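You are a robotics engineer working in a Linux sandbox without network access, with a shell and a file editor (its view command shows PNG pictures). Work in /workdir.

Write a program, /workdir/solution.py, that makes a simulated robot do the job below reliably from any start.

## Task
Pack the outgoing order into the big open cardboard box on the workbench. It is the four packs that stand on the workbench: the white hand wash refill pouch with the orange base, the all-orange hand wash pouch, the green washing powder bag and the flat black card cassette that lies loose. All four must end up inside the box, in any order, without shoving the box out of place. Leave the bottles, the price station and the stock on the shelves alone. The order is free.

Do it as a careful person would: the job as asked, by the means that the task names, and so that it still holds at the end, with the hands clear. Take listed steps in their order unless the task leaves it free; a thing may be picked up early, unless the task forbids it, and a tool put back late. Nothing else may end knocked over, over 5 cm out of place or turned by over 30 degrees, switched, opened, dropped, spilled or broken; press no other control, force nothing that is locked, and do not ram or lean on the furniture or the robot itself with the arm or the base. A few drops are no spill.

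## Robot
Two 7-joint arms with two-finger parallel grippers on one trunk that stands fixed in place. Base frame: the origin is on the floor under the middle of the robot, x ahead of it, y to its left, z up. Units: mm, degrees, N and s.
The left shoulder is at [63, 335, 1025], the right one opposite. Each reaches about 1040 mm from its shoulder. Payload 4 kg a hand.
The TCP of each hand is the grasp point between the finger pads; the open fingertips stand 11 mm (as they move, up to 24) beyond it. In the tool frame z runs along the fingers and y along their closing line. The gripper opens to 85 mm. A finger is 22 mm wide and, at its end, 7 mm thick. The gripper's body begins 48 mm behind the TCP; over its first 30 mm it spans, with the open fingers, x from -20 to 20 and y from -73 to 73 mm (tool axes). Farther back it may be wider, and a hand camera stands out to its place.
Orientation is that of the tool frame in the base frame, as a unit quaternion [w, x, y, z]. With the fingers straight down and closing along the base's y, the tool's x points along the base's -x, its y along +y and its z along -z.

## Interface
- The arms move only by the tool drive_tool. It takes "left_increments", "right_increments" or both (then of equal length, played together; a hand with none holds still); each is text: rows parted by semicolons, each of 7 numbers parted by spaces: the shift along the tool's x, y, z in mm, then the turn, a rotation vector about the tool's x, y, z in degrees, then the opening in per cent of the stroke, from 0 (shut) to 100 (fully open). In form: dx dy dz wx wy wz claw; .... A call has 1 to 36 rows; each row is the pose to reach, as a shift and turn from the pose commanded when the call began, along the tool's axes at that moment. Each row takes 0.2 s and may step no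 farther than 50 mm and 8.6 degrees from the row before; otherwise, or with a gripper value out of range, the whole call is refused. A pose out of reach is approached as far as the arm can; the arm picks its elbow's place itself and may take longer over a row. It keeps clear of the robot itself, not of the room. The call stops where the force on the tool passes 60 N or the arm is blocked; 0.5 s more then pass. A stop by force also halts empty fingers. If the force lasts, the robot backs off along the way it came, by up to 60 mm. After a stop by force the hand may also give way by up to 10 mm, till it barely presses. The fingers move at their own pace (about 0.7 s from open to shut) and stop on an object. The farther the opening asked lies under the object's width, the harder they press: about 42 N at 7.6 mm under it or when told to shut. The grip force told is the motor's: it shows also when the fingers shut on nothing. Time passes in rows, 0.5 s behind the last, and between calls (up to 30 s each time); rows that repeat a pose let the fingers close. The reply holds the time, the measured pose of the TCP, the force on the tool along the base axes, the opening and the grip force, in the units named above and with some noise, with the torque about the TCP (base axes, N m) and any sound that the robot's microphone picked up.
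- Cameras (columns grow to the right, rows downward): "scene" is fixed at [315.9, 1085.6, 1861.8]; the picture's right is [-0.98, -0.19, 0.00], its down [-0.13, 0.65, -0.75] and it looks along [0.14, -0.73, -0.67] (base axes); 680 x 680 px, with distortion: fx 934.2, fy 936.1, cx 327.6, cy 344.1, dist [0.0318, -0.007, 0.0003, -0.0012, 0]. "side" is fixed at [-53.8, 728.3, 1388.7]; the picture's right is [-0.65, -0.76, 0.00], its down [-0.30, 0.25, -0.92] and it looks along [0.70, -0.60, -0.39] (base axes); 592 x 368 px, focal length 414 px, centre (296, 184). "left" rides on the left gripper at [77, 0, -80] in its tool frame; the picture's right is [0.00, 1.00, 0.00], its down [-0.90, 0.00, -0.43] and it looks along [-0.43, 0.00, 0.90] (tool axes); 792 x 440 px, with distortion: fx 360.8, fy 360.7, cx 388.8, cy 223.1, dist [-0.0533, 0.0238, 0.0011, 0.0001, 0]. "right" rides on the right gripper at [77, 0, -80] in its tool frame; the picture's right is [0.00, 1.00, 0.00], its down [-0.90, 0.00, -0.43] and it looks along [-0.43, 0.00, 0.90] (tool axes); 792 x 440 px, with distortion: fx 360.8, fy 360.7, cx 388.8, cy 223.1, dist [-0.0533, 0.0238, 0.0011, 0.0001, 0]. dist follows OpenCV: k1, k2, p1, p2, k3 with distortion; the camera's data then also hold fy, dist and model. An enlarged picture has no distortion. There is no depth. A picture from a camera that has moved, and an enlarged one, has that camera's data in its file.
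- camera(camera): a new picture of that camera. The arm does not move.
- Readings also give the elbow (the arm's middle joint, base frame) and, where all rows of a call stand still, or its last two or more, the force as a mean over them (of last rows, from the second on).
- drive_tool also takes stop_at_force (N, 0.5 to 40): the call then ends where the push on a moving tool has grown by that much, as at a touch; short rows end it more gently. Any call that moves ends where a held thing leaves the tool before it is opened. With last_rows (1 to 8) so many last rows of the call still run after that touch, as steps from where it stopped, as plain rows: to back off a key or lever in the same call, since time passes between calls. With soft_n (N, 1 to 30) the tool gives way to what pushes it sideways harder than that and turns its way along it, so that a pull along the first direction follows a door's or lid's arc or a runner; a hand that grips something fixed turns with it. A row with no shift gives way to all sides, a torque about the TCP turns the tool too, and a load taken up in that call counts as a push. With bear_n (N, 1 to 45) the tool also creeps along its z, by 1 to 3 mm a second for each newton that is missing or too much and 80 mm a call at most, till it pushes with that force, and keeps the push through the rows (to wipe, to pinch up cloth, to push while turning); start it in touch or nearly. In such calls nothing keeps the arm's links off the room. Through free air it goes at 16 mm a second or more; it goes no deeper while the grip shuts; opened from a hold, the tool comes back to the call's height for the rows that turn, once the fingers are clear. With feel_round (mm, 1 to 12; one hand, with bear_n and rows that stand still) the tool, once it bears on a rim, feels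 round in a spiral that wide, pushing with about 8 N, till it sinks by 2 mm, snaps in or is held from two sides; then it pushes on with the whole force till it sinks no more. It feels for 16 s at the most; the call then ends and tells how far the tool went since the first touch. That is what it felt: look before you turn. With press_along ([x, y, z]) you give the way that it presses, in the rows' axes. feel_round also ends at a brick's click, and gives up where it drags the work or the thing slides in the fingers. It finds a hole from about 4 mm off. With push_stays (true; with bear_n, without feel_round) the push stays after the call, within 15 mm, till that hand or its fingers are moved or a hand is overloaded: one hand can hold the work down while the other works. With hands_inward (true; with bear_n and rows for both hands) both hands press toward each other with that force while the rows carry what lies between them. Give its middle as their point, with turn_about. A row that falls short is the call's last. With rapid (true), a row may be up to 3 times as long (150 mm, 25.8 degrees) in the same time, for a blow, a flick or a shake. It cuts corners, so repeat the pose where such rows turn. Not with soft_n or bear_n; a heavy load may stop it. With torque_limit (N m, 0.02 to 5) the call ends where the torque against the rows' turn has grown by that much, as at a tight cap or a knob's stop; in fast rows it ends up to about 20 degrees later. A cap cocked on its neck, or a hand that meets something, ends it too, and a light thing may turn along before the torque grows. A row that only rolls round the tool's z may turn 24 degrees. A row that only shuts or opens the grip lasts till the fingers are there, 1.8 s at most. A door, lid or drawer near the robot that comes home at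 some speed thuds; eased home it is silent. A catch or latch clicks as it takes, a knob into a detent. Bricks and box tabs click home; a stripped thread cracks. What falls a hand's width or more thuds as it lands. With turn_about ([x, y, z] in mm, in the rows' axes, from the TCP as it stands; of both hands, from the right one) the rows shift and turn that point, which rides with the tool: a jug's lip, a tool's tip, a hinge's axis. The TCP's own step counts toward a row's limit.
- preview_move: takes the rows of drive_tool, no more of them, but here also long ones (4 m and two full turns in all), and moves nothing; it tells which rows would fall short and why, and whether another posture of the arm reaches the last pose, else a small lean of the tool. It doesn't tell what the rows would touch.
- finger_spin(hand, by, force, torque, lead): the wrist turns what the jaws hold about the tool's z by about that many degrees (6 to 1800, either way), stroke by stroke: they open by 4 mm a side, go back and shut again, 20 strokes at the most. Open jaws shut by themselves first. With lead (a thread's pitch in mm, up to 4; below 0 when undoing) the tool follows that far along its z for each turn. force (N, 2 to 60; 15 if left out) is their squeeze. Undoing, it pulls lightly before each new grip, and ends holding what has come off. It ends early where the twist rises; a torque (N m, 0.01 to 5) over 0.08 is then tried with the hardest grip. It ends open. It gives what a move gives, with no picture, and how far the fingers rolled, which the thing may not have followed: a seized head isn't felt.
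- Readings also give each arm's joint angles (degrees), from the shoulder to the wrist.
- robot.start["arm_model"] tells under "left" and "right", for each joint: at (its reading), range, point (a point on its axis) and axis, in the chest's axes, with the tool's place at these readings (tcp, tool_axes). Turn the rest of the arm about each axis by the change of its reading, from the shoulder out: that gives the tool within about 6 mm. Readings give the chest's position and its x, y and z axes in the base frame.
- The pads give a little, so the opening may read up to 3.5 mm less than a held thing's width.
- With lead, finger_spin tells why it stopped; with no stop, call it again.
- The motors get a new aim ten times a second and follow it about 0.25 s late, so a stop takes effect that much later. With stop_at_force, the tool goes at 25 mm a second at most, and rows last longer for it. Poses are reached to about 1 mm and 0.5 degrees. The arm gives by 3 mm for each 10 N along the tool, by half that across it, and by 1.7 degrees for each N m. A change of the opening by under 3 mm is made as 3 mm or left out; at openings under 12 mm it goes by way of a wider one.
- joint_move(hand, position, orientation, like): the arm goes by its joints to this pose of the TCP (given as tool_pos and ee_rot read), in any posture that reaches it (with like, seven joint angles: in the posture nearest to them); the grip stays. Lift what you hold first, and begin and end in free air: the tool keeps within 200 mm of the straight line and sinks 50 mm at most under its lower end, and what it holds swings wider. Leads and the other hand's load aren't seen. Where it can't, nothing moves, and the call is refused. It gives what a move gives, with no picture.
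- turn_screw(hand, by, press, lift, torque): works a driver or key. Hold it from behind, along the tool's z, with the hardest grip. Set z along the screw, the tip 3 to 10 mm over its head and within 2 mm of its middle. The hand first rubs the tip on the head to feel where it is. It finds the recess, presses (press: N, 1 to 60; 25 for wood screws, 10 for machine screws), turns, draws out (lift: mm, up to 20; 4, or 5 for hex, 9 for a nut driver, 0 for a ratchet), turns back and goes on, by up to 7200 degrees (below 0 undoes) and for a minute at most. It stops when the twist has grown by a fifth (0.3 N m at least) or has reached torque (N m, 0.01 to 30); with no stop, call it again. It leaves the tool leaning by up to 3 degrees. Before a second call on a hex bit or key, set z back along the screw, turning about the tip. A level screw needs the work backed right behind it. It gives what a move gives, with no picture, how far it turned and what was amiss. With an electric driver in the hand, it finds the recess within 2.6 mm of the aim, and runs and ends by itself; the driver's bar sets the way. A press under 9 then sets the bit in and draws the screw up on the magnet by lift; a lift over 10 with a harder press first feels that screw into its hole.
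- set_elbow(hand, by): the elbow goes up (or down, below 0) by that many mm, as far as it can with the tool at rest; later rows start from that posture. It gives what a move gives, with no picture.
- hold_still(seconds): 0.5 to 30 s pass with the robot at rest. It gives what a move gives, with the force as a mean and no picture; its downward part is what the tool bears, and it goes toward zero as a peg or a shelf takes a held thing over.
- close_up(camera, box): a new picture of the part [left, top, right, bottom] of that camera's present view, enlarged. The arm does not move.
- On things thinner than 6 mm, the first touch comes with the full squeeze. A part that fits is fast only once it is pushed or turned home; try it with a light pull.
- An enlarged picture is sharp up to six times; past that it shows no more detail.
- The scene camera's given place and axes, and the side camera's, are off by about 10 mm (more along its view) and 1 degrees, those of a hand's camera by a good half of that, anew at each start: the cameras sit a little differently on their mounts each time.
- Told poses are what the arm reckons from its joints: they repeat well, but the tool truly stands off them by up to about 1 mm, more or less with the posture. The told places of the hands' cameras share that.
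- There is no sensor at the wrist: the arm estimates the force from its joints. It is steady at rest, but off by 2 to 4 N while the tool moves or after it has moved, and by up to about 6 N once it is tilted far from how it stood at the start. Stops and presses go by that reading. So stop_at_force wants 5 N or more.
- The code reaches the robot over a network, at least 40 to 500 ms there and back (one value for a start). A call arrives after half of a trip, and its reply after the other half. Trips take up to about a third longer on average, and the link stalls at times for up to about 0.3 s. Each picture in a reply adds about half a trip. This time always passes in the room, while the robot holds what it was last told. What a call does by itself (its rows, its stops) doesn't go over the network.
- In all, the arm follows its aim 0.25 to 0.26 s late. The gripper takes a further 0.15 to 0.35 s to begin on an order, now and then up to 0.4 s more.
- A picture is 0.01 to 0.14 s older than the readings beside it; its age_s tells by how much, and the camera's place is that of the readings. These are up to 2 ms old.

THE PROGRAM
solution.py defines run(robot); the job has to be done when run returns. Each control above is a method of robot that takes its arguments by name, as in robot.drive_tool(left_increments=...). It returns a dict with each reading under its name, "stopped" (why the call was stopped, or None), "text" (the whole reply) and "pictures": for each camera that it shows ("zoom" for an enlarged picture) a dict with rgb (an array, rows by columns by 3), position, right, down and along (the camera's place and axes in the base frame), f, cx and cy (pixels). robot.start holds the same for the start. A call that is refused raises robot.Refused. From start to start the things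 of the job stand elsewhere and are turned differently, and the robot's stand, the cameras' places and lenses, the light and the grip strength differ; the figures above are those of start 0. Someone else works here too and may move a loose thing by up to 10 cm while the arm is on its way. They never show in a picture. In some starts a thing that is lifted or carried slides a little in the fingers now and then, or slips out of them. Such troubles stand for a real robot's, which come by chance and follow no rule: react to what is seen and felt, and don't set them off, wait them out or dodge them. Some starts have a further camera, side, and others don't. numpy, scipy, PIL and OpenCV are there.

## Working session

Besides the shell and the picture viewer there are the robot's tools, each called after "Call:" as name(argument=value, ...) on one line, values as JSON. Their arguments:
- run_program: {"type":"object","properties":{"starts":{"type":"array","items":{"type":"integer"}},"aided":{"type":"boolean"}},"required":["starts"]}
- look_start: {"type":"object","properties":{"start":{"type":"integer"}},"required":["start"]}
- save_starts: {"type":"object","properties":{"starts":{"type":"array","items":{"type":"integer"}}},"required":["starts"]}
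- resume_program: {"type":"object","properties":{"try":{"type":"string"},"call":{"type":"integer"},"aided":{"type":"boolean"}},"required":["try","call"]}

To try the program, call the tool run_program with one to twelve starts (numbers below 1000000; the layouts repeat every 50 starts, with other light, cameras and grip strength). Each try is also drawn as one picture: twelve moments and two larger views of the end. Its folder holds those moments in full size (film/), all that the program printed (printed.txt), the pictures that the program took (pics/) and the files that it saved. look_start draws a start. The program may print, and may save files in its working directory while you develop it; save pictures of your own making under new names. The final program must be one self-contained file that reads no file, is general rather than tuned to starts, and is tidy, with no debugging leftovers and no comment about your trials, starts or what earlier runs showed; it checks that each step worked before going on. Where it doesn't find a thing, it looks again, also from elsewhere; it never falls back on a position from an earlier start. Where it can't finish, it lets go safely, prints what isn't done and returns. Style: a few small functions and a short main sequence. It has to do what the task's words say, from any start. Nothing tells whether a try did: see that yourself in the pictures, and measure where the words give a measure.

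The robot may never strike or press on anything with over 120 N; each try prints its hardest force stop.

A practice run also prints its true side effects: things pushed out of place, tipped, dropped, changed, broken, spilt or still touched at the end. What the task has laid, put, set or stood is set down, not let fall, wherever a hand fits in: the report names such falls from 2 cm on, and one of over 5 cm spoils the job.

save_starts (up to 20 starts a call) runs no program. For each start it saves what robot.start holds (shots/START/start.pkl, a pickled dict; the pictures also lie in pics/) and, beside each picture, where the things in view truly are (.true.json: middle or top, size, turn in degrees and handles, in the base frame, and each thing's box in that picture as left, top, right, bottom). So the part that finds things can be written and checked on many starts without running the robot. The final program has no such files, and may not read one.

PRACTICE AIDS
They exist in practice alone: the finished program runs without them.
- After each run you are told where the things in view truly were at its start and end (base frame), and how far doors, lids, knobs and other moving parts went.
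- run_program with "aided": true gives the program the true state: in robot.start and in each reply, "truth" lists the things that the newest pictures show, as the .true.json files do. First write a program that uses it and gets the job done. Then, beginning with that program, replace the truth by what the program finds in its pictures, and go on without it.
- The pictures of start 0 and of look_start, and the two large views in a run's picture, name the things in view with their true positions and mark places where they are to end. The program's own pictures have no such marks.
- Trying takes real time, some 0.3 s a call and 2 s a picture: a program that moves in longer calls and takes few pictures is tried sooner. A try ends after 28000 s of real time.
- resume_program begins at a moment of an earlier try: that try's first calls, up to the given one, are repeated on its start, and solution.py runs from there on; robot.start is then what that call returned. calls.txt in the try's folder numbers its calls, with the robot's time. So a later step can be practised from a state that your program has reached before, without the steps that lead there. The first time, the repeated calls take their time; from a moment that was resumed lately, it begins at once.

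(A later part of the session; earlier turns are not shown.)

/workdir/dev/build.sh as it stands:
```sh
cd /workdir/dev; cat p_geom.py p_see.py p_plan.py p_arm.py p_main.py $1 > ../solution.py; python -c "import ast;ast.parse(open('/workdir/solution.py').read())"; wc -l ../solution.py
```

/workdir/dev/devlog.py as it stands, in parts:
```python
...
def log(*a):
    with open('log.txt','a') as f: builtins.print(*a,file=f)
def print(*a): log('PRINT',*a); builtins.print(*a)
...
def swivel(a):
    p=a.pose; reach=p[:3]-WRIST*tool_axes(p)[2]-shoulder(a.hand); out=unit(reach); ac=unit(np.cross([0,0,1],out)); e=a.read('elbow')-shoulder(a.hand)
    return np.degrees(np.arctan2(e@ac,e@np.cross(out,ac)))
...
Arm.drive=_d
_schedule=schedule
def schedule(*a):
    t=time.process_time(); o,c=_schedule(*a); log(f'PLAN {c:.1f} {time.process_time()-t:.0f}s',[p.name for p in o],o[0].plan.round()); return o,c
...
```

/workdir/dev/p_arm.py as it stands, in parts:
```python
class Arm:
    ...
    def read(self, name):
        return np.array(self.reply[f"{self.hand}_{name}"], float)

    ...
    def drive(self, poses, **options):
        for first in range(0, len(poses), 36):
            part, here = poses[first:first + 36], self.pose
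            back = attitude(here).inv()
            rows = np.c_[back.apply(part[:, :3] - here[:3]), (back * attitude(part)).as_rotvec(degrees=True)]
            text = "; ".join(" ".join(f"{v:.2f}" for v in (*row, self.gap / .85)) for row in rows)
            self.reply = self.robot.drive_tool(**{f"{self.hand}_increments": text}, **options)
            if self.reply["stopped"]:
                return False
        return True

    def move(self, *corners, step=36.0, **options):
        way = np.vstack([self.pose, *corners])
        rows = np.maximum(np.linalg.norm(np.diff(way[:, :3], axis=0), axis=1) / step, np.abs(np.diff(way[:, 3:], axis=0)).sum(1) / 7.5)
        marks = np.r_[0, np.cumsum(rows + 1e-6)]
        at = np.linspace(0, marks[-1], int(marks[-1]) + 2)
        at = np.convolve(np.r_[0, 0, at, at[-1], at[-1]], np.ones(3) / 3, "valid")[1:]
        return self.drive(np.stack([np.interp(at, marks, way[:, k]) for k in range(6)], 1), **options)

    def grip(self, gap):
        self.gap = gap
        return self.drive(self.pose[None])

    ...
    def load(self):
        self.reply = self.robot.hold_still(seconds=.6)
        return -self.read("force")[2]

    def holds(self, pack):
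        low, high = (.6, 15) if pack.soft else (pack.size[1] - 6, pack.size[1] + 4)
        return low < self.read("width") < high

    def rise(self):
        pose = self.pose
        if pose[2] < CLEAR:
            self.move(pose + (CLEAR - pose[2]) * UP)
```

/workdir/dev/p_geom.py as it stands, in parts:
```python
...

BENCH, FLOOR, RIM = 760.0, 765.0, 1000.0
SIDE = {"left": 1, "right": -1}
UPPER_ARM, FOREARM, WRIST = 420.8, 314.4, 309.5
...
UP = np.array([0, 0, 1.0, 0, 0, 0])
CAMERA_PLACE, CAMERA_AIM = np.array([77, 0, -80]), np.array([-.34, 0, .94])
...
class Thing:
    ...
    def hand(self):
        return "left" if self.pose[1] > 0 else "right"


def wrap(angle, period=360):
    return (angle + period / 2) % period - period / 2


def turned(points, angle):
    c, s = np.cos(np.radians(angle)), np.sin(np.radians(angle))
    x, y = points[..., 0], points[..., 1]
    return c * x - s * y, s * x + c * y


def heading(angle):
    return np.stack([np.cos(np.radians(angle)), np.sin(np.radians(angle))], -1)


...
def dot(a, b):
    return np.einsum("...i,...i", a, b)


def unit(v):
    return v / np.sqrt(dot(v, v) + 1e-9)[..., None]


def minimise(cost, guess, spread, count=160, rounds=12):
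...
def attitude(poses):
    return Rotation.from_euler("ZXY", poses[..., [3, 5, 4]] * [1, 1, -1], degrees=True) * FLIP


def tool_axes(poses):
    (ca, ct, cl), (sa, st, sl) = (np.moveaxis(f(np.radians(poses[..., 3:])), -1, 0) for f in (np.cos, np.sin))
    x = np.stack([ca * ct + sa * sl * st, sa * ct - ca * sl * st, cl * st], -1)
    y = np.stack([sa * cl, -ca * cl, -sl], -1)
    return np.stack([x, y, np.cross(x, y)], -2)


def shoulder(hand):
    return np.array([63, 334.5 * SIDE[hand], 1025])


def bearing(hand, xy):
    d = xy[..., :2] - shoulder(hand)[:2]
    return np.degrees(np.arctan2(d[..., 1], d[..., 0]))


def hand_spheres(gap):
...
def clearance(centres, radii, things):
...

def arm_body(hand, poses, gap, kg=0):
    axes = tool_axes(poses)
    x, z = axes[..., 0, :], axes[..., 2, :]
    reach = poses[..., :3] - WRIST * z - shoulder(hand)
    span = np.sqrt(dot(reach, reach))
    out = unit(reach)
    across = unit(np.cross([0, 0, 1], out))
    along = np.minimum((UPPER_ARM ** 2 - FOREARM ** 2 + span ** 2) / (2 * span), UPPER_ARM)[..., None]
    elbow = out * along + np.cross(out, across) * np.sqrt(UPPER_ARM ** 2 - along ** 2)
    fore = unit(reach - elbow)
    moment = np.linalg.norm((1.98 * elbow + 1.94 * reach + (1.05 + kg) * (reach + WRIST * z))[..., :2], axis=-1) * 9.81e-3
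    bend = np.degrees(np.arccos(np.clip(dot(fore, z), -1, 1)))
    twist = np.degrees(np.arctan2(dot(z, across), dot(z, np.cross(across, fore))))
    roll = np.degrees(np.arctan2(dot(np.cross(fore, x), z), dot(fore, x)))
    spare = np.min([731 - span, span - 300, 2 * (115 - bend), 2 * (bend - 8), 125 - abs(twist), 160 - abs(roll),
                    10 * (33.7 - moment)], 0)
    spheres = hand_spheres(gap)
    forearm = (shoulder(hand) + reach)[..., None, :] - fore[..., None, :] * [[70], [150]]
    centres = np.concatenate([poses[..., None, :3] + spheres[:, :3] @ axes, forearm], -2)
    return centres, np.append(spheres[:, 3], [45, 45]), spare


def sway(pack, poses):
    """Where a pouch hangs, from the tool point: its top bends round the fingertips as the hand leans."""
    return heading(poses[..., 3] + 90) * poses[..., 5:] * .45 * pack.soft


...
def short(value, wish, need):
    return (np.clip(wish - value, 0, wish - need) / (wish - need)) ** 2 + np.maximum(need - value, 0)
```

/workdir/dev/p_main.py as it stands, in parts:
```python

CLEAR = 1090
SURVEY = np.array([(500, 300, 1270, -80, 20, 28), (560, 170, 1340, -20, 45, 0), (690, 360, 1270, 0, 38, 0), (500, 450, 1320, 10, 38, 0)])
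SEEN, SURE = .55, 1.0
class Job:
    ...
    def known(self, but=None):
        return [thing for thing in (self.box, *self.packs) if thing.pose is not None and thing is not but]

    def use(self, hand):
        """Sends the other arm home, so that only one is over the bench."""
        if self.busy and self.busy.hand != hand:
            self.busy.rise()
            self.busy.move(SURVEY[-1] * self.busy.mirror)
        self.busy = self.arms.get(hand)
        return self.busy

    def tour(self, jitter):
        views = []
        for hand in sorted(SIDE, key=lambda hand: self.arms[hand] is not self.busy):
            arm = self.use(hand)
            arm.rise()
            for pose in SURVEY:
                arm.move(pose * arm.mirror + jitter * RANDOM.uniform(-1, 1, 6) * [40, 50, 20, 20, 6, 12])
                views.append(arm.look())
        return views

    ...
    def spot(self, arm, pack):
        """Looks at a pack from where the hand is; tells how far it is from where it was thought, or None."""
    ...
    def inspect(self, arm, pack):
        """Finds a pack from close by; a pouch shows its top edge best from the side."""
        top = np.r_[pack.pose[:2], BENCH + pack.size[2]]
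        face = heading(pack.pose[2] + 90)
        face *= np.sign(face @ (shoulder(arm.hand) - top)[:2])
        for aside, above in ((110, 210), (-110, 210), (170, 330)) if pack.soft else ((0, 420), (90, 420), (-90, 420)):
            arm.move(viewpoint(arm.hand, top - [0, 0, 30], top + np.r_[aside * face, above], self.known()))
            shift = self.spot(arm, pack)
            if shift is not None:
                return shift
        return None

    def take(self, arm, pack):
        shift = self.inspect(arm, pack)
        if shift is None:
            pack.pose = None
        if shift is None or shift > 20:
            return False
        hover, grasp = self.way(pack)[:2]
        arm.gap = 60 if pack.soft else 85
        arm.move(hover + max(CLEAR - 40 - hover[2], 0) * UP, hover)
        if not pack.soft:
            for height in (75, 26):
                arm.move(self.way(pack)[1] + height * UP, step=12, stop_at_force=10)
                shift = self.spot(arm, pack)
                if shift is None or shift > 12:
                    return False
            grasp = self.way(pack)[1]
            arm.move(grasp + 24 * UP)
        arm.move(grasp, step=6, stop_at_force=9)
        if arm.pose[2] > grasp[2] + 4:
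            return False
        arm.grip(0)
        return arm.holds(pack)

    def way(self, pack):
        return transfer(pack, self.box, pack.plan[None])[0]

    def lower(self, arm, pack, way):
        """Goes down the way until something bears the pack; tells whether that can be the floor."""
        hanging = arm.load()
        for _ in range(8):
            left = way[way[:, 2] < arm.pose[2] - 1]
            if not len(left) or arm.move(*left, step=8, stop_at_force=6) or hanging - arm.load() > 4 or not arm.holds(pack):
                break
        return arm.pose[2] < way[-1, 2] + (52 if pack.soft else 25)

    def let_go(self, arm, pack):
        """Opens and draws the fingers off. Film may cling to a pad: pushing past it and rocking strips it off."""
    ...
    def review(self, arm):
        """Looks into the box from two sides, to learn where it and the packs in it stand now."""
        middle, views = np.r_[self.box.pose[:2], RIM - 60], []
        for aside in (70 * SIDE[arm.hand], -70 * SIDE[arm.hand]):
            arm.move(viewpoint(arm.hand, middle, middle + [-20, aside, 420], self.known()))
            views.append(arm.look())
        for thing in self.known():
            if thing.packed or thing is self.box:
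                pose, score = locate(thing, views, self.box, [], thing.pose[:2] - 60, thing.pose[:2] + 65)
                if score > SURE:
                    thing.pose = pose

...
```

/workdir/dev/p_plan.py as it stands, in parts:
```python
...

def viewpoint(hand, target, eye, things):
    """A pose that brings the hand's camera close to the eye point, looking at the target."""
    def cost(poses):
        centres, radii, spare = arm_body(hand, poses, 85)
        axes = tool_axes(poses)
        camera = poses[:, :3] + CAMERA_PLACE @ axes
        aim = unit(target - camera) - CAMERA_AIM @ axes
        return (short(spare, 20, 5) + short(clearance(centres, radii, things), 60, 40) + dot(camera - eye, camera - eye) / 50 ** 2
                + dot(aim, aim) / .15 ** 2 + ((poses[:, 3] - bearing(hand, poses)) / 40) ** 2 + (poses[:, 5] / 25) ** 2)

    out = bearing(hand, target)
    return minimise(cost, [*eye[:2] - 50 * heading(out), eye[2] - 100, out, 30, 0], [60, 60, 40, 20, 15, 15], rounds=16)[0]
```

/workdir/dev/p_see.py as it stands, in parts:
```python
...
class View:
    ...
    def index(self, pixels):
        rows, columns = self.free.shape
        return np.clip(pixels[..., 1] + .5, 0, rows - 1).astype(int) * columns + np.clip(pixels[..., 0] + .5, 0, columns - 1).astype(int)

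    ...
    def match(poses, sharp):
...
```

```bash
cd /workdir/runs/029_start0; grep -v let_go log.txt | sed 's/F=\[[^]]*\]//; s/  */ /g' | cut -c1-170
```

```text
 tour t=5 l [ 499.4 299.6 1270.2 -80.1 20.2 28.1] err=[-0.6 -0.4 0.2] w=85.2 j=[ 8 -2 18 77 -20 78 94] sw=2 
 tour t=10 l [ 561.3 170.5 1339.7 -19.8 44.7 0. ] err=[ 1.3 0.5 -0.3] w=85.2 j=[23 2 7 67 -4 67 4] sw=-0 
 tour t=13 l [ 690.2 360.5 1269.4 -0.4 38.1 0. ] err=[ 0.2 0.5 -0.6] w=85.2 j=[ 7 19 20 54 -13 70 10] sw=-9 
 tour t=16 l [ 498.8 448.6 1320.1 10. 38.1 -0.2] err=[-1.2 -1.4 0.1] w=85.2 j=[ 6 -4 22 72 -2 74 6] sw=4 
 use t=18 l [ 500.1 449.3 1320.8 10.2 38.1 0.4] err=[ 0.1 -0.7 0.8] w=85.2 j=[ 6 -4 22 72 -2 75 6] sw=4 
 tour t=23 r [ 499.9 -300.2 1270.6 80. 19.9 -28.1] err=[-0.1 -0.2 0.6] w=85.2 j=[ 9 -2 18 77 -19 78 94] sw=-2 
 tour t=28 r [ 559.7 -169.2 1340.1 20. 45. 0.1] err=[-0.3 0.8 0.1] w=85.2 j=[23 2 7 67 -4 66 4] sw=0 
 tour t=31 r [ 690.3 -360.2 1269.8 0.1 38. -0. ] err=[ 0.3 -0.2 -0.2] w=85.2 j=[ 7 20 20 54 -13 70 10] sw=9 
 tour t=34 r [ 499.5 -450.2 1320. -10.1 37.9 -0.1] err=[-0.5 -0.2 0. ] w=85.2 j=[ 6 -4 22 72 -3 75 7] sw=-4 
TOUR
 loc v8 box n=10 [713. 20.3 78.2] s=1.08 was None err [-1.3 2.8 0.2] z880
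 loc v8 cassette n=10 [554.5 318.1 195.4] s=2.21 was None err [-0.2 1. 0.4] z775
 loc v8 green n=10 [614.4 482.2 58. ] s=1.15 was None err [ 0.3 -3.8 0. ] z870
 loc v8 orange n=10 [ 766.1 -329.9 76.7] s=1.40 was None err [ 159.5 -221.3 32.7] z872
 loc v8 white n=10 [ 766.8 -325.3 76.3] s=1.53 was None err [ 3.3 2.1 -2.7] z872
 loc v8 orange n=10 [ 513.2 -431.9 41. ] s=0.92 was None err [ 0.8 2.1 -3. ] z872
PLAN 0.5 2s ['cassette', 'green', 'white', 'orange'] [-10. 15. 7. -6. 6. -0. 90. -35. 36. 0. 2. -2. 15. 5.]
 use t=66 r [ 500.8 -449.7 1320. -10. 38.3 -0.1] err=[0.8 0.3 0. ] w=85.2 j=[ 6 -4 22 72 -3 74 6] sw=-4 
 inspect t=69 l [ 509.8 319.5 1108.4 -2. 19.8 -0.1] err=[ 0.4 -0.4 -0.2] w=85.2 j=[12 4 13 94 -2 62 3] sw=-1 
 loc v9 cassette n=1 [554.6 317.5 15.7] s=3.52 was [554.5 318.1 195.4] err [ 0.2 -1.6 0.7] z775
 take t=72 l [548. 316.1 859.5 16. 14.8 -0.3] err=[-0.8 0.2 0.5] w=85.2 j=[ 14 29 14 110 -4 28 -16] sw=-6 
 take t=74 l [548.9 315.2 859.1 15.3 15.4 0.1] err=[ 0.1 -0.7 0.1] w=85.2 j=[ 15 29 14 110 -4 27 -16] sw=-6 
 loc v10 cassette n=1 [554.8 318.2 15.6] s=3.22 was [554.6 317.5 15.7] err [ 0.5 -1. 0.6] z775
 take t=77 l [549.1 316.8 809.7 15.9 15.2 0.2] err=[ 0.1 0.3 -0.3] w=85.2 j=[ 14 35 12 112 -5 19 -16] sw=-7 
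 loc v11 cassette n=1 [534.8 268.4 11.5] s=1.50 was [554.8 318.2 15.6] err [ 0.7 -0.8 0.5] z775
TAKE cassette -> False
 work t=79 l [549.1 316.8 809.7 15.9 15.2 0.2] err=[0. 0. 0.] w=85.2 j=[ 14 35 12 112 -5 19 -16] sw=-7 
 rise t=82 l [ 548.9 317.3 1090.2 15.9 15.1 0.1] err=[-0.2 0.5 0.2] w=85.2 j=[ 17 14 16 84 1 68 -18] sw=-5 
 work t=83 l [ 549. 317.1 1089.6 15.9 15. 0.1] err=[ 0.1 -0.2 -0.6] w=85.2 j=[ 17 14 16 84 1 68 -18] sw=-5 
PLAN 0.5 1s ['cassette', 'green', 'white', 'orange'] [ -6. 15. 1. -6. 2. -1. 88. -36. 34. 0. 1. -4. 14. 5.]
 inspect t=85 l [ 510.3 320.2 1108.7 -1.8 19.8 0.2] err=[0.7 0.3 0.3] w=85.2 j=[14 4 14 94 -2 62 2] sw=-1 
 loc v12 cassette n=1 [534.7 268.6 11.7] s=3.44 was [554.8 318.2 15.6] err [ 0.6 -0.5 0.7] z775
TAKE cassette -> False
 work t=87 l [ 510.6 319.7 1108.9 -1.7 19.8 0.1] err=[ 0.3 -0.5 0.2] w=85.2 j=[14 4 14 94 -2 62 2] sw=-1 
 work t=88 l [ 510.6 319.7 1109. -1.7 19.8 0.1] err=[0. 0. 0.1] w=85.2 j=[14 4 14 94 -2 62 2] sw=-1 
PLAN 0.7 1s ['cassette', 'green', 'white', 'orange'] [ 12. 15. -2. -26. 11. -0. 82. -19. 34. 1. 3. 0. 18. 3.]
 inspect t=90 l [ 489.2 275. 1108.4 -8.1 20. 0.3] err=[-0.7 0.2 -0. ] w=85.2 j=[17 2 11 96 -1 62 2] sw=-0 
 loc v13 cassette n=1 [534.5 267.9 10.9] s=3.48 was [534.7 268.6 11.7] err [ 0.3 -1.2 -0.1] z775
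 take t=94 l [510. 262.2 859.1 10.8 14.9 -0.4] err=[ 0.6 -0.8 0.1] w=85.2 j=[ 19 26 10 116 2 25 -24] sw=-4 
 take t=95 l [510. 262.6 859.2 11.2 14.8 0.2] err=[ 0.6 -0.4 0.2] w=85.2 j=[ 20 26 10 116 3 25 -25] sw=-4 
 loc v14 cassette n=1 [534.7 267.7 11.7] s=3.07 was [534.5 267.9 10.9] err [ 0.4 -1.4 0.7] z775
 take t=99 l [508.9 262.7 809.5 11.2 14.8 0.2] err=[-0.8 0.2 -0.5] w=85.2 j=[ 20 32 10 118 2 16 -25] sw=-5 
 loc v15 cassette n=1 [534.1 267.8 11.3] s=2.58 was [534.7 267.7 11.7] err [-0.1 -1.2 0.3] z775
 take t=101 l [508.9 262.9 808. 11.2 14.8 0.2] err=[-0.2 0.1 0. ] w=85.2 j=[ 20 32 10 118 2 16 -25] sw=-5 
 take t=103 l [509.6 262.8 783.7 11.5 14.9 -0.2] err=[ 0.5 0. -0.3] w=85.2 j=[ 19 36 9 119 1 12 -25] sw=-5 
 take t=105 l [509.9 262.9 784.3 11.7 14.9 -0.3] err=[0.3 0.1 0.6] w=74.0 j=[ 19 36 9 119 1 12 -25] sw=-5 
TAKE cassette -> True
 carry t=108 l [ 496.2 264.6 1054.4 11. 14.8 0.1] err=[-1.9 0.1 -0. ] w=74.0 j=[ 22 9 11 97 4 60 -24] sw=-2 
 carry t=112 l [ 731.7 102.7 1055.6 14.5 18.4 -1.9] err=[ 0.5 0.4 -0.5] w=74.0 j=[ 26 48 11 35 1 81 -34] sw=-7 
 lower t=125 l [749.4 95.9 790.9 14.6 15.6 0.1] err=[ 0.8 -0.3 9.5] w=74.0 j=[ 26 63 10 52 0 53 -38] sw=-8 STOP row 36 (left hand): the force on the tool changed by as mu
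 lower t=128 l [749.6 95.8 790.6 14.6 15.5 -0.2] err=[ 1. -0.4 9.2] w=74.0 j=[ 26 63 10 52 0 53 -37] sw=-7 STOP row 4 (left hand): the force on the tool changed by as muc
 lower t=131 l [749.4 96.1 790.6 14.6 15.6 -0.3] err=[ 0.8 -0.1 9.2] w=74.0 j=[ 26 62 10 52 0 53 -37] sw=-7 STOP row 4 (left hand): the force on the tool changed by as mu
 lower t=134 l [749.2 96.1 790.7 14.5 15.7 -0.1] err=[ 0.6 -0.1 9.3] w=74.0 j=[ 26 62 10 52 0 53 -38] sw=-8 STOP row 4 (left hand): the force on the tool changed by as mu
 lower t=137 l [749. 96.2 790.5 14.3 15.4 -0.3] err=[ 0.4 -0. 9.1] w=74.0 j=[ 26 62 10 52 0 53 -37] sw=-8 STOP row 4 (left hand): the force on the tool changed by as much
 lower t=140 l [748.9 96.1 790.7 14.2 15.8 -0.2] err=[ 0.3 -0.1 9.3] w=74.0 j=[ 26 62 10 53 0 52 -37] sw=-8 STOP row 4 (left hand): the force on the tool changed by as mu
 lower t=143 l [749.2 96.2 790.3 14.7 15. -0.3] err=[ 0.6 -0. 8.9] w=74.0 j=[ 26 63 10 51 0 54 -37] sw=-7 STOP row 4 (left hand): the force on the tool changed by as much
 lower t=146 l [748.9 96.1 790.5 14.3 15.6 -0.3] err=[ 0.3 -0.1 9.1] w=74.0 j=[ 26 62 10 52 0 53 -37] sw=-7 STOP row 4 (left hand): the force on the tool changed by as mu
LOWER cassette -> True
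LET_GO cassette -> True
 carry t=151 l [ 730.7 101.6 1055.6 14.6 18.8 -1.8] err=[-0.5 -0.7 -0.5] w=85.2 j=[ 26 47 11 36 1 81 -35] sw=-7 
CARRY cassette -> True
 work t=152 l [ 730.6 101.8 1055.9 14.6 18.8 -1.8] err=[-0.1 0.2 0.3] w=85.2 j=[ 26 47 11 36 1 81 -35] sw=-7 
 rise t=154 l [ 730.9 100.9 1089.6 14.6 18.8 -1.8] err=[ 0.3 -0.9 -0.4] w=85.2 j=[ 25 49 11 25 1 89 -34] sw=-7 
 work t=154 l [ 730.9 100.8 1089.9 14.6 18.8 -1.8] err=[ 0. -0.1 0.3] w=85.2 j=[ 25 49 11 25 1 89 -34] sw=-7 
 review t=157 l [ 654.7 91.2 1253.9 -24.1 26.6 -6.1] err=[0.1 0.5 0.3] w=85.2 j=[17 33 -2 28 -7 93 2] sw=3 
 review t=160 l [ 639.8 2.8 1233.9 -27. 27.6 8.1] err=[-0.4 -0.4 0.1] w=85.2 j=[35 35 4 29 8 89 -2] sw=-1 
 loc v17 box n=2 [712.7 18. 77.9] s=1.44 was [713. 20.3 78.2] err [-3.7 2.6 -0.1] z880
 loc v17 cassette IN n=2 [775.3 101.1 14.7] s=2.92 was [773.5 102.7 14.5] err [ 2. -1.4 0.7] z781
PLAN 0.5 1s ['green', 'white', 'orange'] [ 5. 24. -0. 1. -1. 1. 9. 38. -36. -4. -2. -4. 14. 9.]
 inspect t=166 l [ 517.9 502. 1085.4 10.8 37.4 -13. ] err=[1.4 0.2 0.1] w=85.2 j=[-13 4 25 108 -41 45 46] sw=-2 
 loc v18 green n=1 [614.2 482. 57.6] s=2.51 was [614.4 482.2 58. ] err [ 0. -3.8 -0.4] z870
 take t=171 l [ 614.1 483.3 1024.8 57.8 24.6 0.1] err=[-0.2 1.3 -0.2] w=60.4 j=[ 23 31 46 82 -7 56 -39] sw=-25 
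 take t=175 l [614.8 481.9 949.7 57.8 24.6 0.1] err=[ 0.5 -0.1 -0.3] w=60.4 j=[ 22 35 44 90 -9 45 -40] sw=-25 
 take t=177 l [614.6 481.7 949.5 57.8 24.6 0. ] err=[-0.2 -0.2 -0.2] w=1.6 j=[ 22 35 44 90 -9 45 -40] sw=-25 
TAKE green -> True
 carry t=180 l [ 616.1 482.2 1220. 57.5 24.8 -0.4] err=[ 0.7 -0.3 0. ] w=1.6 j=[ 15 29 46 46 -8 91 -36] sw=-29 
 carry t=186 l [ 660.9 39. 1217.6 -62.2 27.5 4.1] err=[-1.6 -0.9 -2.4] w=1.6 j=[ 21 38 10 26 -24 94 43] sw=-6 
 lower t=198 l [676.8 35.4 976.7 -61.8 20.8 -1.3] err=[-0.6 0.7 29.7] w=1.6 j=[ 23 44 10 57 -24 66 52] sw=-6 STOP row 33 (left hand): the force on the tool changed by as 
 lower t=201 l [676. 35.4 975. -61.7 21. -1.2] err=[-1.4 0.7 28. ] w=1.6 j=[ 23 44 9 58 -24 66 52] sw=-6 STOP row 3 (left hand): the force on the tool changed by as much
LOWER green -> True
LET_GO green -> True
 carry t=216 l [ 661.5 40.6 1220.1 -61.3 28.3 4.2] err=[-1. 0.7 0.1] w=44.8 j=[ 20 37 8 28 -22 92 42] sw=-4 
CARRY green -> True
 work t=218 l [ 661.5 40.7 1219.8 -61.3 28.4 4.2] err=[ 0. 0.1 -0.3] w=60.0 j=[ 20 37 8 28 -22 91 42] sw=-4 
 work t=220 l [ 661.5 40.7 1219.7 -61.3 28.4 4.2] err=[ 0. 0. -0.1] w=84.8 j=[ 20 37 8 28 -22 91 42] sw=-4 
 review t=222 l [ 655.2 88.2 1253.7 -24.1 26.6 -6.4] err=[1.2 0.1 0.1] w=84.8 j=[ 23 33 16 28 -20 94 6] sw=-10 
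 review t=224 l [ 638.9 2.2 1234.4 -27.2 27.6 8.4] err=[-0.5 0.5 0.4] w=84.8 j=[42 35 24 30 -8 89 3] sw=-17 
 loc v20 box n=2 [716.6 17. 77.9] s=1.47 was [712.7 18. 77.9] err [-3.8 -1.4 -0.1] z880
 loc v20 green IN n=2 [664.4 33.3 116. ] s=0.73 was [677. 34.5 -61.6] err [-5.3 -0.1 nan] z875
 loc v20 cassette IN n=2 [774.8 101.6 13.6] s=2.88 was [775.3 101.1 14.7] err [ 0.7 -0.6 -0.4] z781
PLAN 0.5 0s ['white', 'orange'] [ -1. 19. 9. 5. 10. 15. -88. -65. 55. -4. 17. -10. 12. 13.]
 use t=230 l [ 500.6 449.8 1319.2 9.6 37.7 -0.3] err=[ 0.6 -0.2 -0.8] w=84.8 j=[31 -6 43 72 1 75 4] sw=9 
 inspect t=234 r [ 659.2 -310.1 1084.1 -2.3 43.8 -3.6] err=[-0.7 0.5 -0.4] w=85.2 j=[ 16 14 13 100 12 24 -15] sw=3 
 loc v21 white n=1 [ 765.8 -327.1 77.1] s=2.46 was [ 766.8 -325.3 76.3] err [ 1.3 2.6 -1.9] z872
 take t=239 r [ 762.6 -326.1 1030.5 77.4 19.1 -9. ] err=[0.8 0.1 0.5] w=60.4 j=[-13 53 -20 32 -1 84 81] sw=-20 
 take t=243 r [ 761.8 -325.8 954.6 77.4 19.1 -9. ] err=[-0. 0.4 -0.4] w=60.4 j=[-15 53 -21 46 -1 71 83] sw=-19 
 take t=245 r [ 762.4 -325.9 955.7 77. 19.4 -8.7] err=[ 0.6 -0.1 1.1] w=1.6 j=[-15 53 -21 45 -2 72 83] sw=-19 
TAKE white -> True
 carry t=249 r [ 744.5 -324.1 1224.8 77.2 22.6 -23.8] err=[-1. 0.7 -0.2] w=1.2 j=[-14 41 -22 23 -3 90 82] sw=-21 
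 carry t=252 r [ 740. -84.1 1225.5 75.1 22.9 -25.6] err=[ 0.3 -0.7 0.5] w=1.6 j=[ 13 41 -16 24 6 82 59] sw=-16 
 lower t=265 r [756.2 -80.9 975.3 75. 15.4 -14.6] err=[ 0.5 -0.3 23.3] w=1.6 j=[ 12 50 -14 47 7 63 56] sw=-13 STOP row 35 (right hand): the force on the tool changed by a
 lower t=268 r [755.3 -80.8 973.9 75.1 15.7 -14.9] err=[-0.4 -0.2 21.9] w=1.6 j=[ 12 50 -14 48 7 62 56] sw=-13 STOP row 4 (right hand): the force on the tool changed by a
LOWER white -> True
LET_GO white -> True
 carry t=284 r [ 740.6 -83.1 1224.7 75.6 22.4 -25. ] err=[ 0.9 0.3 -0.3] w=44.8 j=[ 14 42 -16 21 6 85 60] sw=-17 
CARRY white -> True
 work t=285 r [ 740.6 -82.7 1224.8 75.6 22.4 -25. ] err=[0. 0.4 0.1] w=60.0 j=[ 14 42 -16 21 6 85 60] sw=-16 
 work t=286 r [ 740.5 -82.7 1224.9 75.4 22.7 -25.5] err=[-0.1 0. 0.1] w=84.8 j=[ 14 41 -16 23 6 83 59] sw=-16 
 review t=290 r [ 656.5 -56.8 1250.3 27.5 28.2 6.1] err=[-0.3 -0.5 0.7] w=84.8 j=[ 22 34 6 28 -13 91 5] sw=3 
 review t=292 r [ 640.9 29. 1229.1 29.8 29.1 -7.9] err=[0.5 0.4 0.3] w=84.8 j=[39 37 12 28 1 87 0] sw=7 
 loc v23 box n=2 [711. 19.5 77.8] s=1.43 was [716.6 17. 77.9] err [-2.5 4.6 -0.2] z880
 loc v23 white IN n=2 [760.8 -85.7 69.6] s=1.70 was [761.9 -82.3 75. ] err [3.7 2.6 nan] z877
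 loc v23 green IN n=2 [659.1 40.4 117.8] s=0.86 was [677. 34.5 -61.6] err [3.5 1.5 nan] z875
 loc v23 cassette IN n=2 [773.3 103.3 15.4] s=3.12 was [774.8 101.6 13.6] err [-0.3 1.4 1.4] z781
PLAN 0.2 0s ['orange'] [ -2. 19. -1. 1. 4. -0. -106. 51. -71. -2. 1. -1. 0. 14.]
 inspect t=298 r [ 426.4 -377.5 1087.6 -14.6 39.9 -10.5] err=[ 0.3 -0.6 -0.2] w=84.8 j=[ 40 -16 20 126 48 49 -56] sw=-9 
 loc v24 orange n=1 [ 513.8 -431.6 42. ] s=2.40 was [ 513.2 -431.9 41. ] err [ 1.4 2. -2. ] z872
 take t=303 r [ 514.6 -431.9 1030.2 41.9 19.4 0.6] err=[ 0.7 -0.2 0.2] w=60.0 j=[104 -40 94 95 30 67 30] sw=-51 
 take t=307 r [ 513.9 -432.2 955.6 41.8 18.7 0.4] err=[-0. -0.5 0.6] w=60.0 j=[107 -44 100 103 36 57 27] sw=-50 
 take t=309 r [ 514.1 -432.4 954.7 41.7 19. 0.3] err=[ 0.2 -0.2 -0.9] w=2.0 j=[107 -44 100 103 37 57 27] sw=-50 
TAKE orange -> True
 carry t=312 r [ 510.1 -431.4 1226. 42.3 18.6 0.7] err=[ 0.3 -0.5 1. ] w=2.0 j=[113 -33 90 59 25 100 33] sw=-55 
 carry t=316 r [ 615.9 -132.3 1225.5 -33.4 21. 12. ] err=[-18.1 -54.3 0.5][13.6 -0.3 -1.9] w=1.6 j=[176 -39 96 47 66 104 -79] sw=-60 
PRINT Stopped: row 1 steps farther than a row can; nothing moved
PRINT Not done: the orange pack is not in the box.
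END [('box', array([711. , 19.5, 77.8])), ('orange', array([ 513.8, -431.6, 42. ])), ('white', array([760.8, -85.7, 69.6])), ('green', array([677. , 34.5, -61.6])), ('cas
```

```bash
cd /workdir/dev; python - <<'E'
s=open('p_geom.py').read()
a=s.index('def arm_body'); b=s.index('def sway')
s=s[:a]+'''def angle(sine, cosine):
    return np.degrees(np.arctan2(sine, cosine))


def posture(hand, poses):
    """The joint angles with the elbow up, and where elbow and wrist then are, from the shoulder."""
    axes = tool_axes(poses)
    x, z = axes[..., 0, :], axes[..., 2, :]
    wrist = poses[..., :3] - WRIST * z - shoulder(hand)
    span, out = length(wrist), unit(wrist)
    across = unit(np.cross([0, 0, 1], out))
    along = np.minimum((UPPER_ARM ** 2 - FOREARM ** 2 + span ** 2) / (2 * span), UPPER_ARM)[..., None]
    elbow = out * along + np.cross(out, across) * np.sqrt(UPPER_ARM ** 2 - along ** 2)
    fore = unit(wrist - elbow)
    joints = [-SIDE[hand] * angle(out[..., 1], out[..., 0]), angle(dot(elbow, np.cross(across, [0, 0, 1])), elbow[..., 2]), 0 * span,
              angle(length(np.cross(elbow, fore)), dot(elbow, fore)), SIDE[hand] * angle(dot(z, across), dot(z, np.cross(across, fore))),
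              angle(length(np.cross(fore, z)), dot(fore, z)), SIDE[hand] * angle(dot(np.cross(fore, x), z), dot(fore, x))]
    return np.array(joints), elbow, wrist


def arm_body(hand, poses, gap, kg=0):
    """Spheres round hand and forearm, and how much is to spare in reach, joint range and shoulder load."""
    (_, pitch, _, _, twist, bend, roll), elbow, wrist = posture(hand, poses)
    moment = length((1.98 * elbow + 1.94 * wrist + (1.05 + kg) * (poses[..., :3] - shoulder(hand)))[..., :2]) * 9.81e-3
    spare = np.min([731 - length(wrist), length(wrist) - 300, 2 * (pitch + 5), 2 * (115 - bend), 2 * (bend - 8), 125 - abs(twist),
                    160 - abs(roll), 10 * (33.7 - moment)], 0)
    spheres = hand_spheres(gap)
    forearm = (shoulder(hand) + wrist)[..., None, :] - unit(wrist - elbow)[..., None, :] * [[70], [150]]
    centres = np.concatenate([poses[..., None, :3] + spheres[:, :3] @ tool_axes(poses), forearm], -2)
    return centres, np.append(spheres[:, 3], [45, 45]), spare


'''+s[b:]
s=s.replace('''def unit(v):
    return v / np.sqrt(dot(v, v) + 1e-9)[..., None]
''','''def length(v):
    return np.sqrt(dot(v, v) + 1e-9)


def unit(v):
    return v / length(v)[..., None]
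''')
s=s.replace('def wrap(angle, period=360):\n    return (angle +','def wrap(turn, period=360):\n    return (turn +')
s=s.replace('''def turned(points, angle):
    c, s = np.cos(np.radians(angle)), np.sin(np.radians(angle))''','''def turned(points, turn):
    c, s = np.cos(np.radians(turn)), np.sin(np.radians(turn))''')
s=s.replace('''def heading(angle):
    return np.stack([np.cos(np.radians(angle)), np.sin(np.radians(angle))], -1)''','''def heading(turn):
    return np.stack([np.cos(np.radians(turn)), np.sin(np.radians(turn))], -1)''')
open('p_geom.py','w').write(s)
E
cat > t_ik.py <<'E'
import re
exec(open('p_geom.py').read())
np.set_printoptions(precision=0,suppress=True)
for l in open('/workdir/runs/029_start0/log.txt'):
    m=re.match(r'\s+\w+ t=\d+ (l|r) \[([^\]]*)\].*j=\[([^\]]*)\] sw=(\S+)',l)
    if m and abs(float(m[4]))<=3:
        h={'l':'left','r':'right'}[m[1]]; p=np.array(m[2].split(),float)
        print(h,m[3],'|',posture(h,p)[0],m[4])
E
python t_ik.py
```

```text
left   8  -2  18  77 -20  78  94 | [ -9.  -2.   0.  77. -20.  77.  94.] 2
left 23  2  7 67 -4 67  4 | [17.  2.  0. 67. -2. 67.  3.] -0
right   9  -2  18  77 -19  78  94 | [ -9.  -2.   0.  77. -20.  77.  94.] -2
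right 23  2  7 67 -4 66  4 | [17.  2.  0. 67. -2. 66.  3.] 0
left 12  4 13 94 -2 62  3 | [ 2.  4.  0. 94. -0. 62.  0.] -1
left 14  4 14 94 -2 62  2 | [ 2.  4.  0. 94.  0. 62. -0.] -1
left 14  4 14 94 -2 62  2 | [ 2.  4.  0. 94.  0. 62. -0.] -1
left 14  4 14 94 -2 62  2 | [ 2.  4.  0. 94.  0. 62. -0.] -1
left 17  2 11 96 -1 62  2 | [ 8.  2.  0. 97.  0. 62. -0.] -0
left  22   9  11  97   4  60 -24 | [ 14.   9.   0.  97.   7.  61. -27.] -2
left 17 33 -2 28 -7 93  2 | [19. 33.  0. 29. -8. 92.  2.] 3
left 35 35  4 29  8 89 -2 | [35. 35.  0. 29. 11. 89. -4.] -1
left -13   4  25 108 -41  45  46 | [-36.   4.   0. 108. -38.  43.  43.] -2
right  16  14  13 100  12  24 -15 | [  7.  13.   0. 100.  22.  25. -25.] 3
right  22  34   6  28 -13  91   5 | [21. 34.  0. 29. -8. 90.  3.] 3
```

```bash
cd /workdir/dev; python - <<'E'
s=open('p_arm.py').read()
s=s.replace('''            if self.reply["stopped"]:
                return False
        return True
''','''            if self.reply["stopped"] or length(self.pose[:3] - part[-1, :3]) > 12:
                return False
        return True
''')
s=s.replace('''    def grip(self, gap):''','''    def travel(self, pose):
        """Goes to a pose in free air by the joints, which also brings the elbow back up."""
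        self.rise()
        try:
            self.reply = self.robot.joint_move(hand=self.hand, position=pose[:3].tolist(), like=posture(self.hand, pose)[0].tolist(),
                                               orientation=np.roll(attitude(pose).as_quat(), 1).tolist())
        except self.robot.Refused:
            self.move(pose)

    def grip(self, gap):''')
s=s.replace('''        if pose[2] < CLEAR:
            self.move(pose + (CLEAR - pose[2]) * UP)''','''        if pose[2] < CLEAR - 10:
            self.move(aloft(pose))''')
open('p_arm.py','w').write(s)

s=open('p_plan.py').read()
a=s.index('def viewpoint')
s=s[:a]+'''def aloft(pose):
    return pose + max(CLEAR - pose[2], 0) * UP


def viewpoint(hand, target, eye, things):
    """A pose that brings the hand's camera close to the eye point, looking at the target, and how awkward it is."""
    def cost(poses):
        centres, radii, spare = arm_body(hand, poses, 85)
        axes = tool_axes(poses)
        camera = poses[:, :3] + CAMERA_PLACE @ axes
        aim = unit(target - camera) - CAMERA_AIM @ axes
        return (short(spare, 20, 5) + short(clearance(centres, radii, things), 60, 40) + np.maximum(CLEAR - poses[:, 2], 0)
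                + dot(camera - eye, camera - eye) / 50 ** 2 + dot(aim, aim) / .15 ** 2
                + ((poses[:, 3] - bearing(hand, poses)) / 40) ** 2 + (poses[:, 5] / 25) ** 2)

    out = bearing(hand, target)
    return minimise(cost, [*eye[:2] - 50 * heading(out), eye[2] - 100, out, 30, 0], [60, 60, 40, 20, 15, 15], rounds=16)
'''
open('p_plan.py','w').write(s)

s=open('p_geom.py').read()
s=s.replace('BENCH, FLOOR, RIM = 760.0, 765.0, 1000.0','BENCH, FLOOR, RIM, CLEAR = 760.0, 765.0, 1000.0, 1085.0')
open('p_geom.py','w').write(s)

s=open('p_main.py').read()
s=s.replace('CLEAR = 1090\n','')
s=s.replace('''            self.busy.rise()
            self.busy.move(SURVEY[-1] * self.busy.mirror)''','''            self.busy.travel(SURVEY[-1] * self.busy.mirror)''')
s=s.replace('''            arm.rise()
            for pose in SURVEY:
                arm.move(''','''            for pose in SURVEY:
                arm.travel(''')
a=s.index("        face = heading(pack.pose[2] + 90)"); b=s.index("            shift = self.spot(arm, pack)\n            if shift is not None")
s=s[:a]+'''        face = heading(pack.pose[2] + 90)
        eyes = ((110, 210), (-110, 210), (170, 330), (-170, 330)) if pack.soft else ((0, 420), (90, 420), (-90, 420))
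        stands = [viewpoint(arm.hand, top - [0, 0, 30], top + np.r_[aside * face, above], self.known()) for aside, above in eyes]
        for pose, _ in sorted(stands[:2], key=lambda stand: stand[1] * pack.soft) + stands[2:]:
            arm.travel(pose)
'''+s[b:]
s=s.replace('''        hover, grasp = self.way(pack)[:2]
        arm.gap = 60 if pack.soft else 85
        arm.move(hover + max(CLEAR - 40 - hover[2], 0) * UP, hover)
''','''        hover, grasp, _, high = self.way(pack)[:4]
        arm.travel(aloft(high))
        arm.gap = 60 if pack.soft else 85
        if not arm.move(high, hover, step=6, stop_at_force=12):
            return False
''')
s=s.replace('''        for _ in range(8):
            left = way[way[:, 2] < arm.pose[2] - 1]
            if not len(left) or arm.move(*left, step=8, stop_at_force=6) or hanging - arm.load() > 4 or not arm.holds(pack):
                break
''','''        for _ in range(8):
            height = arm.pose[2]
            if arm.move(*way[way[:, 2] < height], step=8, stop_at_force=6) or height - arm.pose[2] < 1:
                break
            if hanging - arm.load() > 4 or not arm.holds(pack):
                break
''')
s=s.replace('arm.move(viewpoint(arm.hand, middle, middle + [-20, aside, 420], self.known()))','arm.travel(viewpoint(arm.hand, middle, middle + [-20, aside, 420], self.known())[0])')
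open('p_main.py','w').write(s)

s=open('devlog.py').read()
s=s.replace("_schedule=schedule\n","""_travel=Arm.travel
def _t(self,pose):
    _travel(self,pose); err=self.pose-pose
    log(f"    travel t={self.reply['time_s']:.0f} {self.hand[0]} {self.pose} err={err[:3]} j={self.read('joint angles').round().astype(int)} sw={swivel(self):.0f} {'STOP '+self.reply['stopped'] if self.reply['stopped'] else ''}")
Arm.travel=_t
_schedule=schedule
""")
open('devlog.py','w').write(s)
E
sh build.sh devlog.py
```

```text
822 ../solution.py
```

Call:
run_program(starts=[0,1], aided=true)

```text
start 0: the program ran to its end; ended at 342 s after 119 calls; force stops 0; side effects: none; picture: runs/030_start0/film.png
truly, at the start (base frame, mm): card cassette middle [554.0, 319.0, 775.0], turned -165.0 degrees; open cardboard box middle [716.0, 21.0, 880.0], turned 78.0 degrees; sandal hand wash pouch middle [514.0, -434.0, 872.0], turned -136.0 degrees; washing powder bag middle [611.0, 484.0, 870.0], turned 58.0 degrees; hand wash refill pouch middle [768.0, -329.0, 872.0], turned -101.0 degrees
truly, at the end (base frame, mm): card cassette middle [771.0, 101.0, 781.0], turned -166.0 degrees; open cardboard box middle [716.0, 21.0, 880.0], turned 78.0 degrees; sandal hand wash pouch middle [636.0, -86.0, 877.0]; washing powder bag middle [666.0, 50.0, 875.0]; hand wash refill pouch middle [754.0, -104.0, 877.0]
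truly, parts that move: price station power key slides from 0 (shut) to 2 (open) mm: -0 at the start, -0 to -0 on the way, -0 at the end; left workbench drawer slides from 0 (shut) to 475 (open) mm: 0 at the start, 0 to 0 on the way, 0 at the end; middle workbench drawer slides from 0 (shut) to 475 (open) mm: 0 at the start, 0 to 0 on the way, 0 at the end; price station lid turns from 0 (shut) to 92 (open) degrees: -0 at the start, -0 to -0 on the way, -0 at the end; price station print key slides from 0 (shut) to 2 (open) mm: -0 at the start, -0 to -0 on the way, -0 at the end; right workbench drawer slides from 0 (shut) to 475 (open) mm: 0 at the start, 0 to 0 on the way, 0 at the end

start 1: the program ran to its end; ended at 347 s after 134 calls; force stops 0; side effects: none; picture: runs/030_start1/film.png
truly, at the start (base frame, mm): card cassette middle [690.0, 471.0, 775.0], turned -26.0 degrees; open cardboard box middle [589.0, -45.0, 880.0], turned 9.0 degrees; sandal hand wash pouch middle [534.0, -511.0, 872.0], turned -104.0 degrees; washing powder bag middle [600.0, 228.0, 870.0], turned -170.0 degrees; hand wash refill pouch middle [780.0, -440.0, 872.0], turned -4.0 degrees
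truly, at the end (base frame, mm): card cassette middle [663.0, 1.0, 781.0], turned -31.0 degrees; open cardboard box middle [590.0, -45.0, 880.0], turned 9.0 degrees; sandal hand wash pouch middle [518.0, -144.0, 876.0]; washing powder bag middle [498.0, -4.0, 875.0]; hand wash refill pouch middle [636.0, -102.0, 877.0]
truly, parts that move: price station power key slides from 0 (shut) to 2 (open) mm: -0 at the start, -0 to -0 on the way, -0 at the end; price station lid turns from 0 (shut) to 92 (open) degrees: -0 at the start, -0 to -0 on the way, -0 at the end; price station print key slides from 0 (shut) to 2 (open) mm: -0 at the start, -0 to -0 on the way, -0 at the end
```

```bash
cd /workdir/dev; cat > sm.py <<'E'
import sys,re,glob
import numpy as np
def nums(s): return np.array(re.findall(r'-?\d+\.?\d*|nan',s),float)
for run in sys.argv[1:]:
  for d in sorted(glob.glob(f'/workdir/runs/{run}*'),key=lambda d:(d.split('_')[0],int(d.split('start')[1]))):
    out=[]; maxsw=0; ins={}
    for l in open(d+'/log.txt'):
        l=l.rstrip()
        m=re.search(r'sw=(\S+)',l)
        if m: maxsw=max(maxsw,abs(float(m[1])))
        if l.startswith('  loc'):
            m=re.match(r'  loc v(\d+) (\w+)( IN)? n=(\d+) (\[[^\]]*\]) s=(\S+) was (None|\[[^\]]*\]) ?(err (\[[^\]]*\]))?',l)
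            e=nums(m[9]) if m[9] else np.zeros(3); n=int(m[4]); s=float(m[6]); big=np.nanmax(np.abs(e))
            if m[3]: ins.setdefault(m[2][0],[]).append(f'{s:.1f}/{np.hypot(*e[:2]):.0f}')
            elif n==1: out.append(f'{m[2][0]}{s:.1f}'+(f'!v{m[1]}{e.round().tolist()}' if big>6 else ''))
            elif n>2 and (s<.8 or big>7) and not (m[2] in('white','orange') and big>60 and s>.5): out.append(f'S:{m[2]}{s:.2f}{e.round().tolist()}')
            elif n==2 and big>7: out.append(f'box{s:.1f}{e.round().tolist()}')
        elif l.startswith('PLAN'):
            c=float(l.split()[1]); 
            if c>2: out.append('P'+'/'.join(l.split()[1:3]))
        elif l.startswith(('TAKE','LOWER','LET_GO','CARRY')):
            if l.endswith('False'): out.append(l.replace(' -> False','✗'))
            elif l.startswith('CARRY'): out.append('✓')
        elif l.startswith('TOUR'): out.append('T')
        elif l.startswith(('PRINT','CRASH','Trace','  File','Value','Type','Index','Attr')): out.append(l[:150])
        elif 'STOP' in l and not l.lstrip().startswith(('lower',)):
            out.append('STOP@'+l.split()[0]+l.split()[1]+('(slip)' if 'held' in l or 'left the' in l else ''))
        elif l.lstrip().startswith(('carry','take','travel','rise')):
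            e=nums(re.search(r'err=(\[[^\]]*\])',l)[1])
            if np.abs(e).max()>5: out.append('short@'+l.split()[0]+l.split()[1]+str(e.round().tolist()))
    print(d.split('/')[-1],' '.join(out),f'sw{maxsw:.0f}',' '.join(k+':'+','.join(v) for k,v in ins.items()))
E
python sm.py 030; grep -E "travel" ../runs/030_start0/log.txt | sed 's/  */ /g' | cut -c1-150 | tail -22
```

```text
030_start0 T c3.4 c3.4 c2.3 ✓ g1.4 ✓ w2.5 ✓ o2.6 ✓ sw26 c:2.9/2,2.8/3,3.0/1,3.0/1 g:0.9/2,1.3/3,1.2/4 w:1.6/6,1.6/5 o:1.1/6
030_start1 T S:white0.67[0.0, -3.0, -1.0] c3.9 c4.2 c2.8 ✓ g1.6 ✓ w1.1 ✓ o2.8 STOP@let_got=319 ✓ sw15 c:3.4/3,3.3/3,3.2/1,3.2/1 g:0.8/8,0.8/2,0.8/0 w:0.9/5,1.0/5 o:1.2/9
 travel t=27 r [ 560.4 -169.6 1340.1 20.2 44.6 0.1] err=[0.4 0.4 0.1] j=[ 7 2 -9 66 -3 67 4] sw=-1 
 travel t=29 r [ 690.4 -360.4 1270.1 0.1 38.1 0.1] err=[ 0.4 -0.4 0.1] j=[-4 19 0 54 -3 69 4] sw=-1 
 travel t=32 r [ 499.7 -450.5 1320.3 -10.1 37.8 0.2] err=[-0.3 -0.5 0.3] j=[-14 -3 5 71 -5 75 8] sw=-1 
 travel t=60 r [ 500.1 -450.2 1320.3 -10.1 37.8 0. ] err=[ 0.1 -0.2 0.3] j=[-14 -3 5 71 -5 75 8] sw=-1 
 travel t=62 l [ 510.8 319.2 1108.7 -2.2 19.3 0.1] err=[-0.4 -0.6 -0.1] j=[-3 5 -5 93 0 63 1] sw=1 
 travel t=65 l [ 547.5 316.5 1084.5 16. 14.8 0.2] err=[-0.1 0.2 -0.5] j=[ 6 14 2 85 5 67 -22] sw=-0 
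 travel t=120 l [ 653.7 90.5 1253.4 -24.6 26.8 -6.4] err=[-0.8 0.3 0.1] j=[17 33 -1 29 -8 92 3] sw=3 
 travel t=123 l [ 638.9 1.6 1234.5 -27.9 27.2 8.3] err=[ 0.1 -0.4 0.5] j=[34 36 1 28 10 90 -2] sw=1 
 travel t=128 l [ 628.6 444.8 1114.3 1.4 -0.7 10.8] err=[-0.4 -0.1 -0.1] j=[ -5 40 1 37 10 102 7] sw=1 
 travel t=132 l [ 615.3 482. 1219.7 58. 24.1 -0.7] err=[ 0.2 -0. -0.3] j=[ -5 27 2 44 18 93 -48] sw=-0 
 travel t=187 l [ 655.4 91.8 1253.9 -24. 26.8 -6.4] err=[-0.3 0.3 0.5] j=[18 33 0 29 -8 92 2] sw=2 
 travel t=189 l [ 640.6 4.8 1233.3 -27.2 27.2 8.1] err=[ 0. -0.3 -0.2] j=[34 36 1 28 9 90 -2] sw=1 
 travel t=194 l [ 499.4 450.2 1320.6 10.1 38.2 -0.2] err=[-0.6 0.2 0.6] j=[-12 -4 7 71 -5 74 8] sw=1 
 travel t=198 r [ 659.8 -311.5 1085.2 -1.7 43.6 -3.9] err=[ 0.1 0.8 -0.1] j=[ 4 14 -2 100 21 25 -22] sw=-1 
 travel t=205 r [ 741.6 -324.5 1224.8 76.3 24.7 -23. ] err=[-0.4 0.1 -0.2] j=[-10 40 -3 25 -21 91 85] sw=-5 
 travel t=262 r [ 657.2 -57.2 1249.4 27.4 28.4 5.9] err=[ 0.3 -0.2 -0.2] j=[20 34 0 29 -9 90 3] sw=-2 
 travel t=264 r [ 640.5 28.4 1229. 29.9 28.9 -7.9] err=[0. 0.4 0.2] j=[36 37 1 28 9 87 -2] sw=-2 
 travel t=270 r [ 519. -467.4 1120.3 -23.6 -2.3 8.4] err=[-0.5 -0.4 -0.4] j=[-21 24 2 62 -9 96 -1] sw=-0 
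 travel t=274 r [ 513.1 -434.9 1224.5 42. 12.6 -1.2] err=[ 0. 0.1 -0.5] j=[-21 18 -1 54 -10 101 59] sw=-2 
 travel t=335 r [ 654. -54. 1249.7 27.6 28.2 6. ] err=[ 0.4 0.1 -0.7] j=[20 34 -2 29 -7 90 3] sw=-4 
 travel t=337 r [ 638.6 30.8 1228.6 29.9 28.8 -7.9] err=[-0.1 0.1 0.1] j=[36 37 0 27 10 88 -2] sw=-2 
 travel t=342 r [ 499.9 -449.9 1319.8 -9.9 38.2 0.2] err=[-0.1 0.1 -0.2] j=[-12 -4 6 72 -5 74 9] sw=-1 
```

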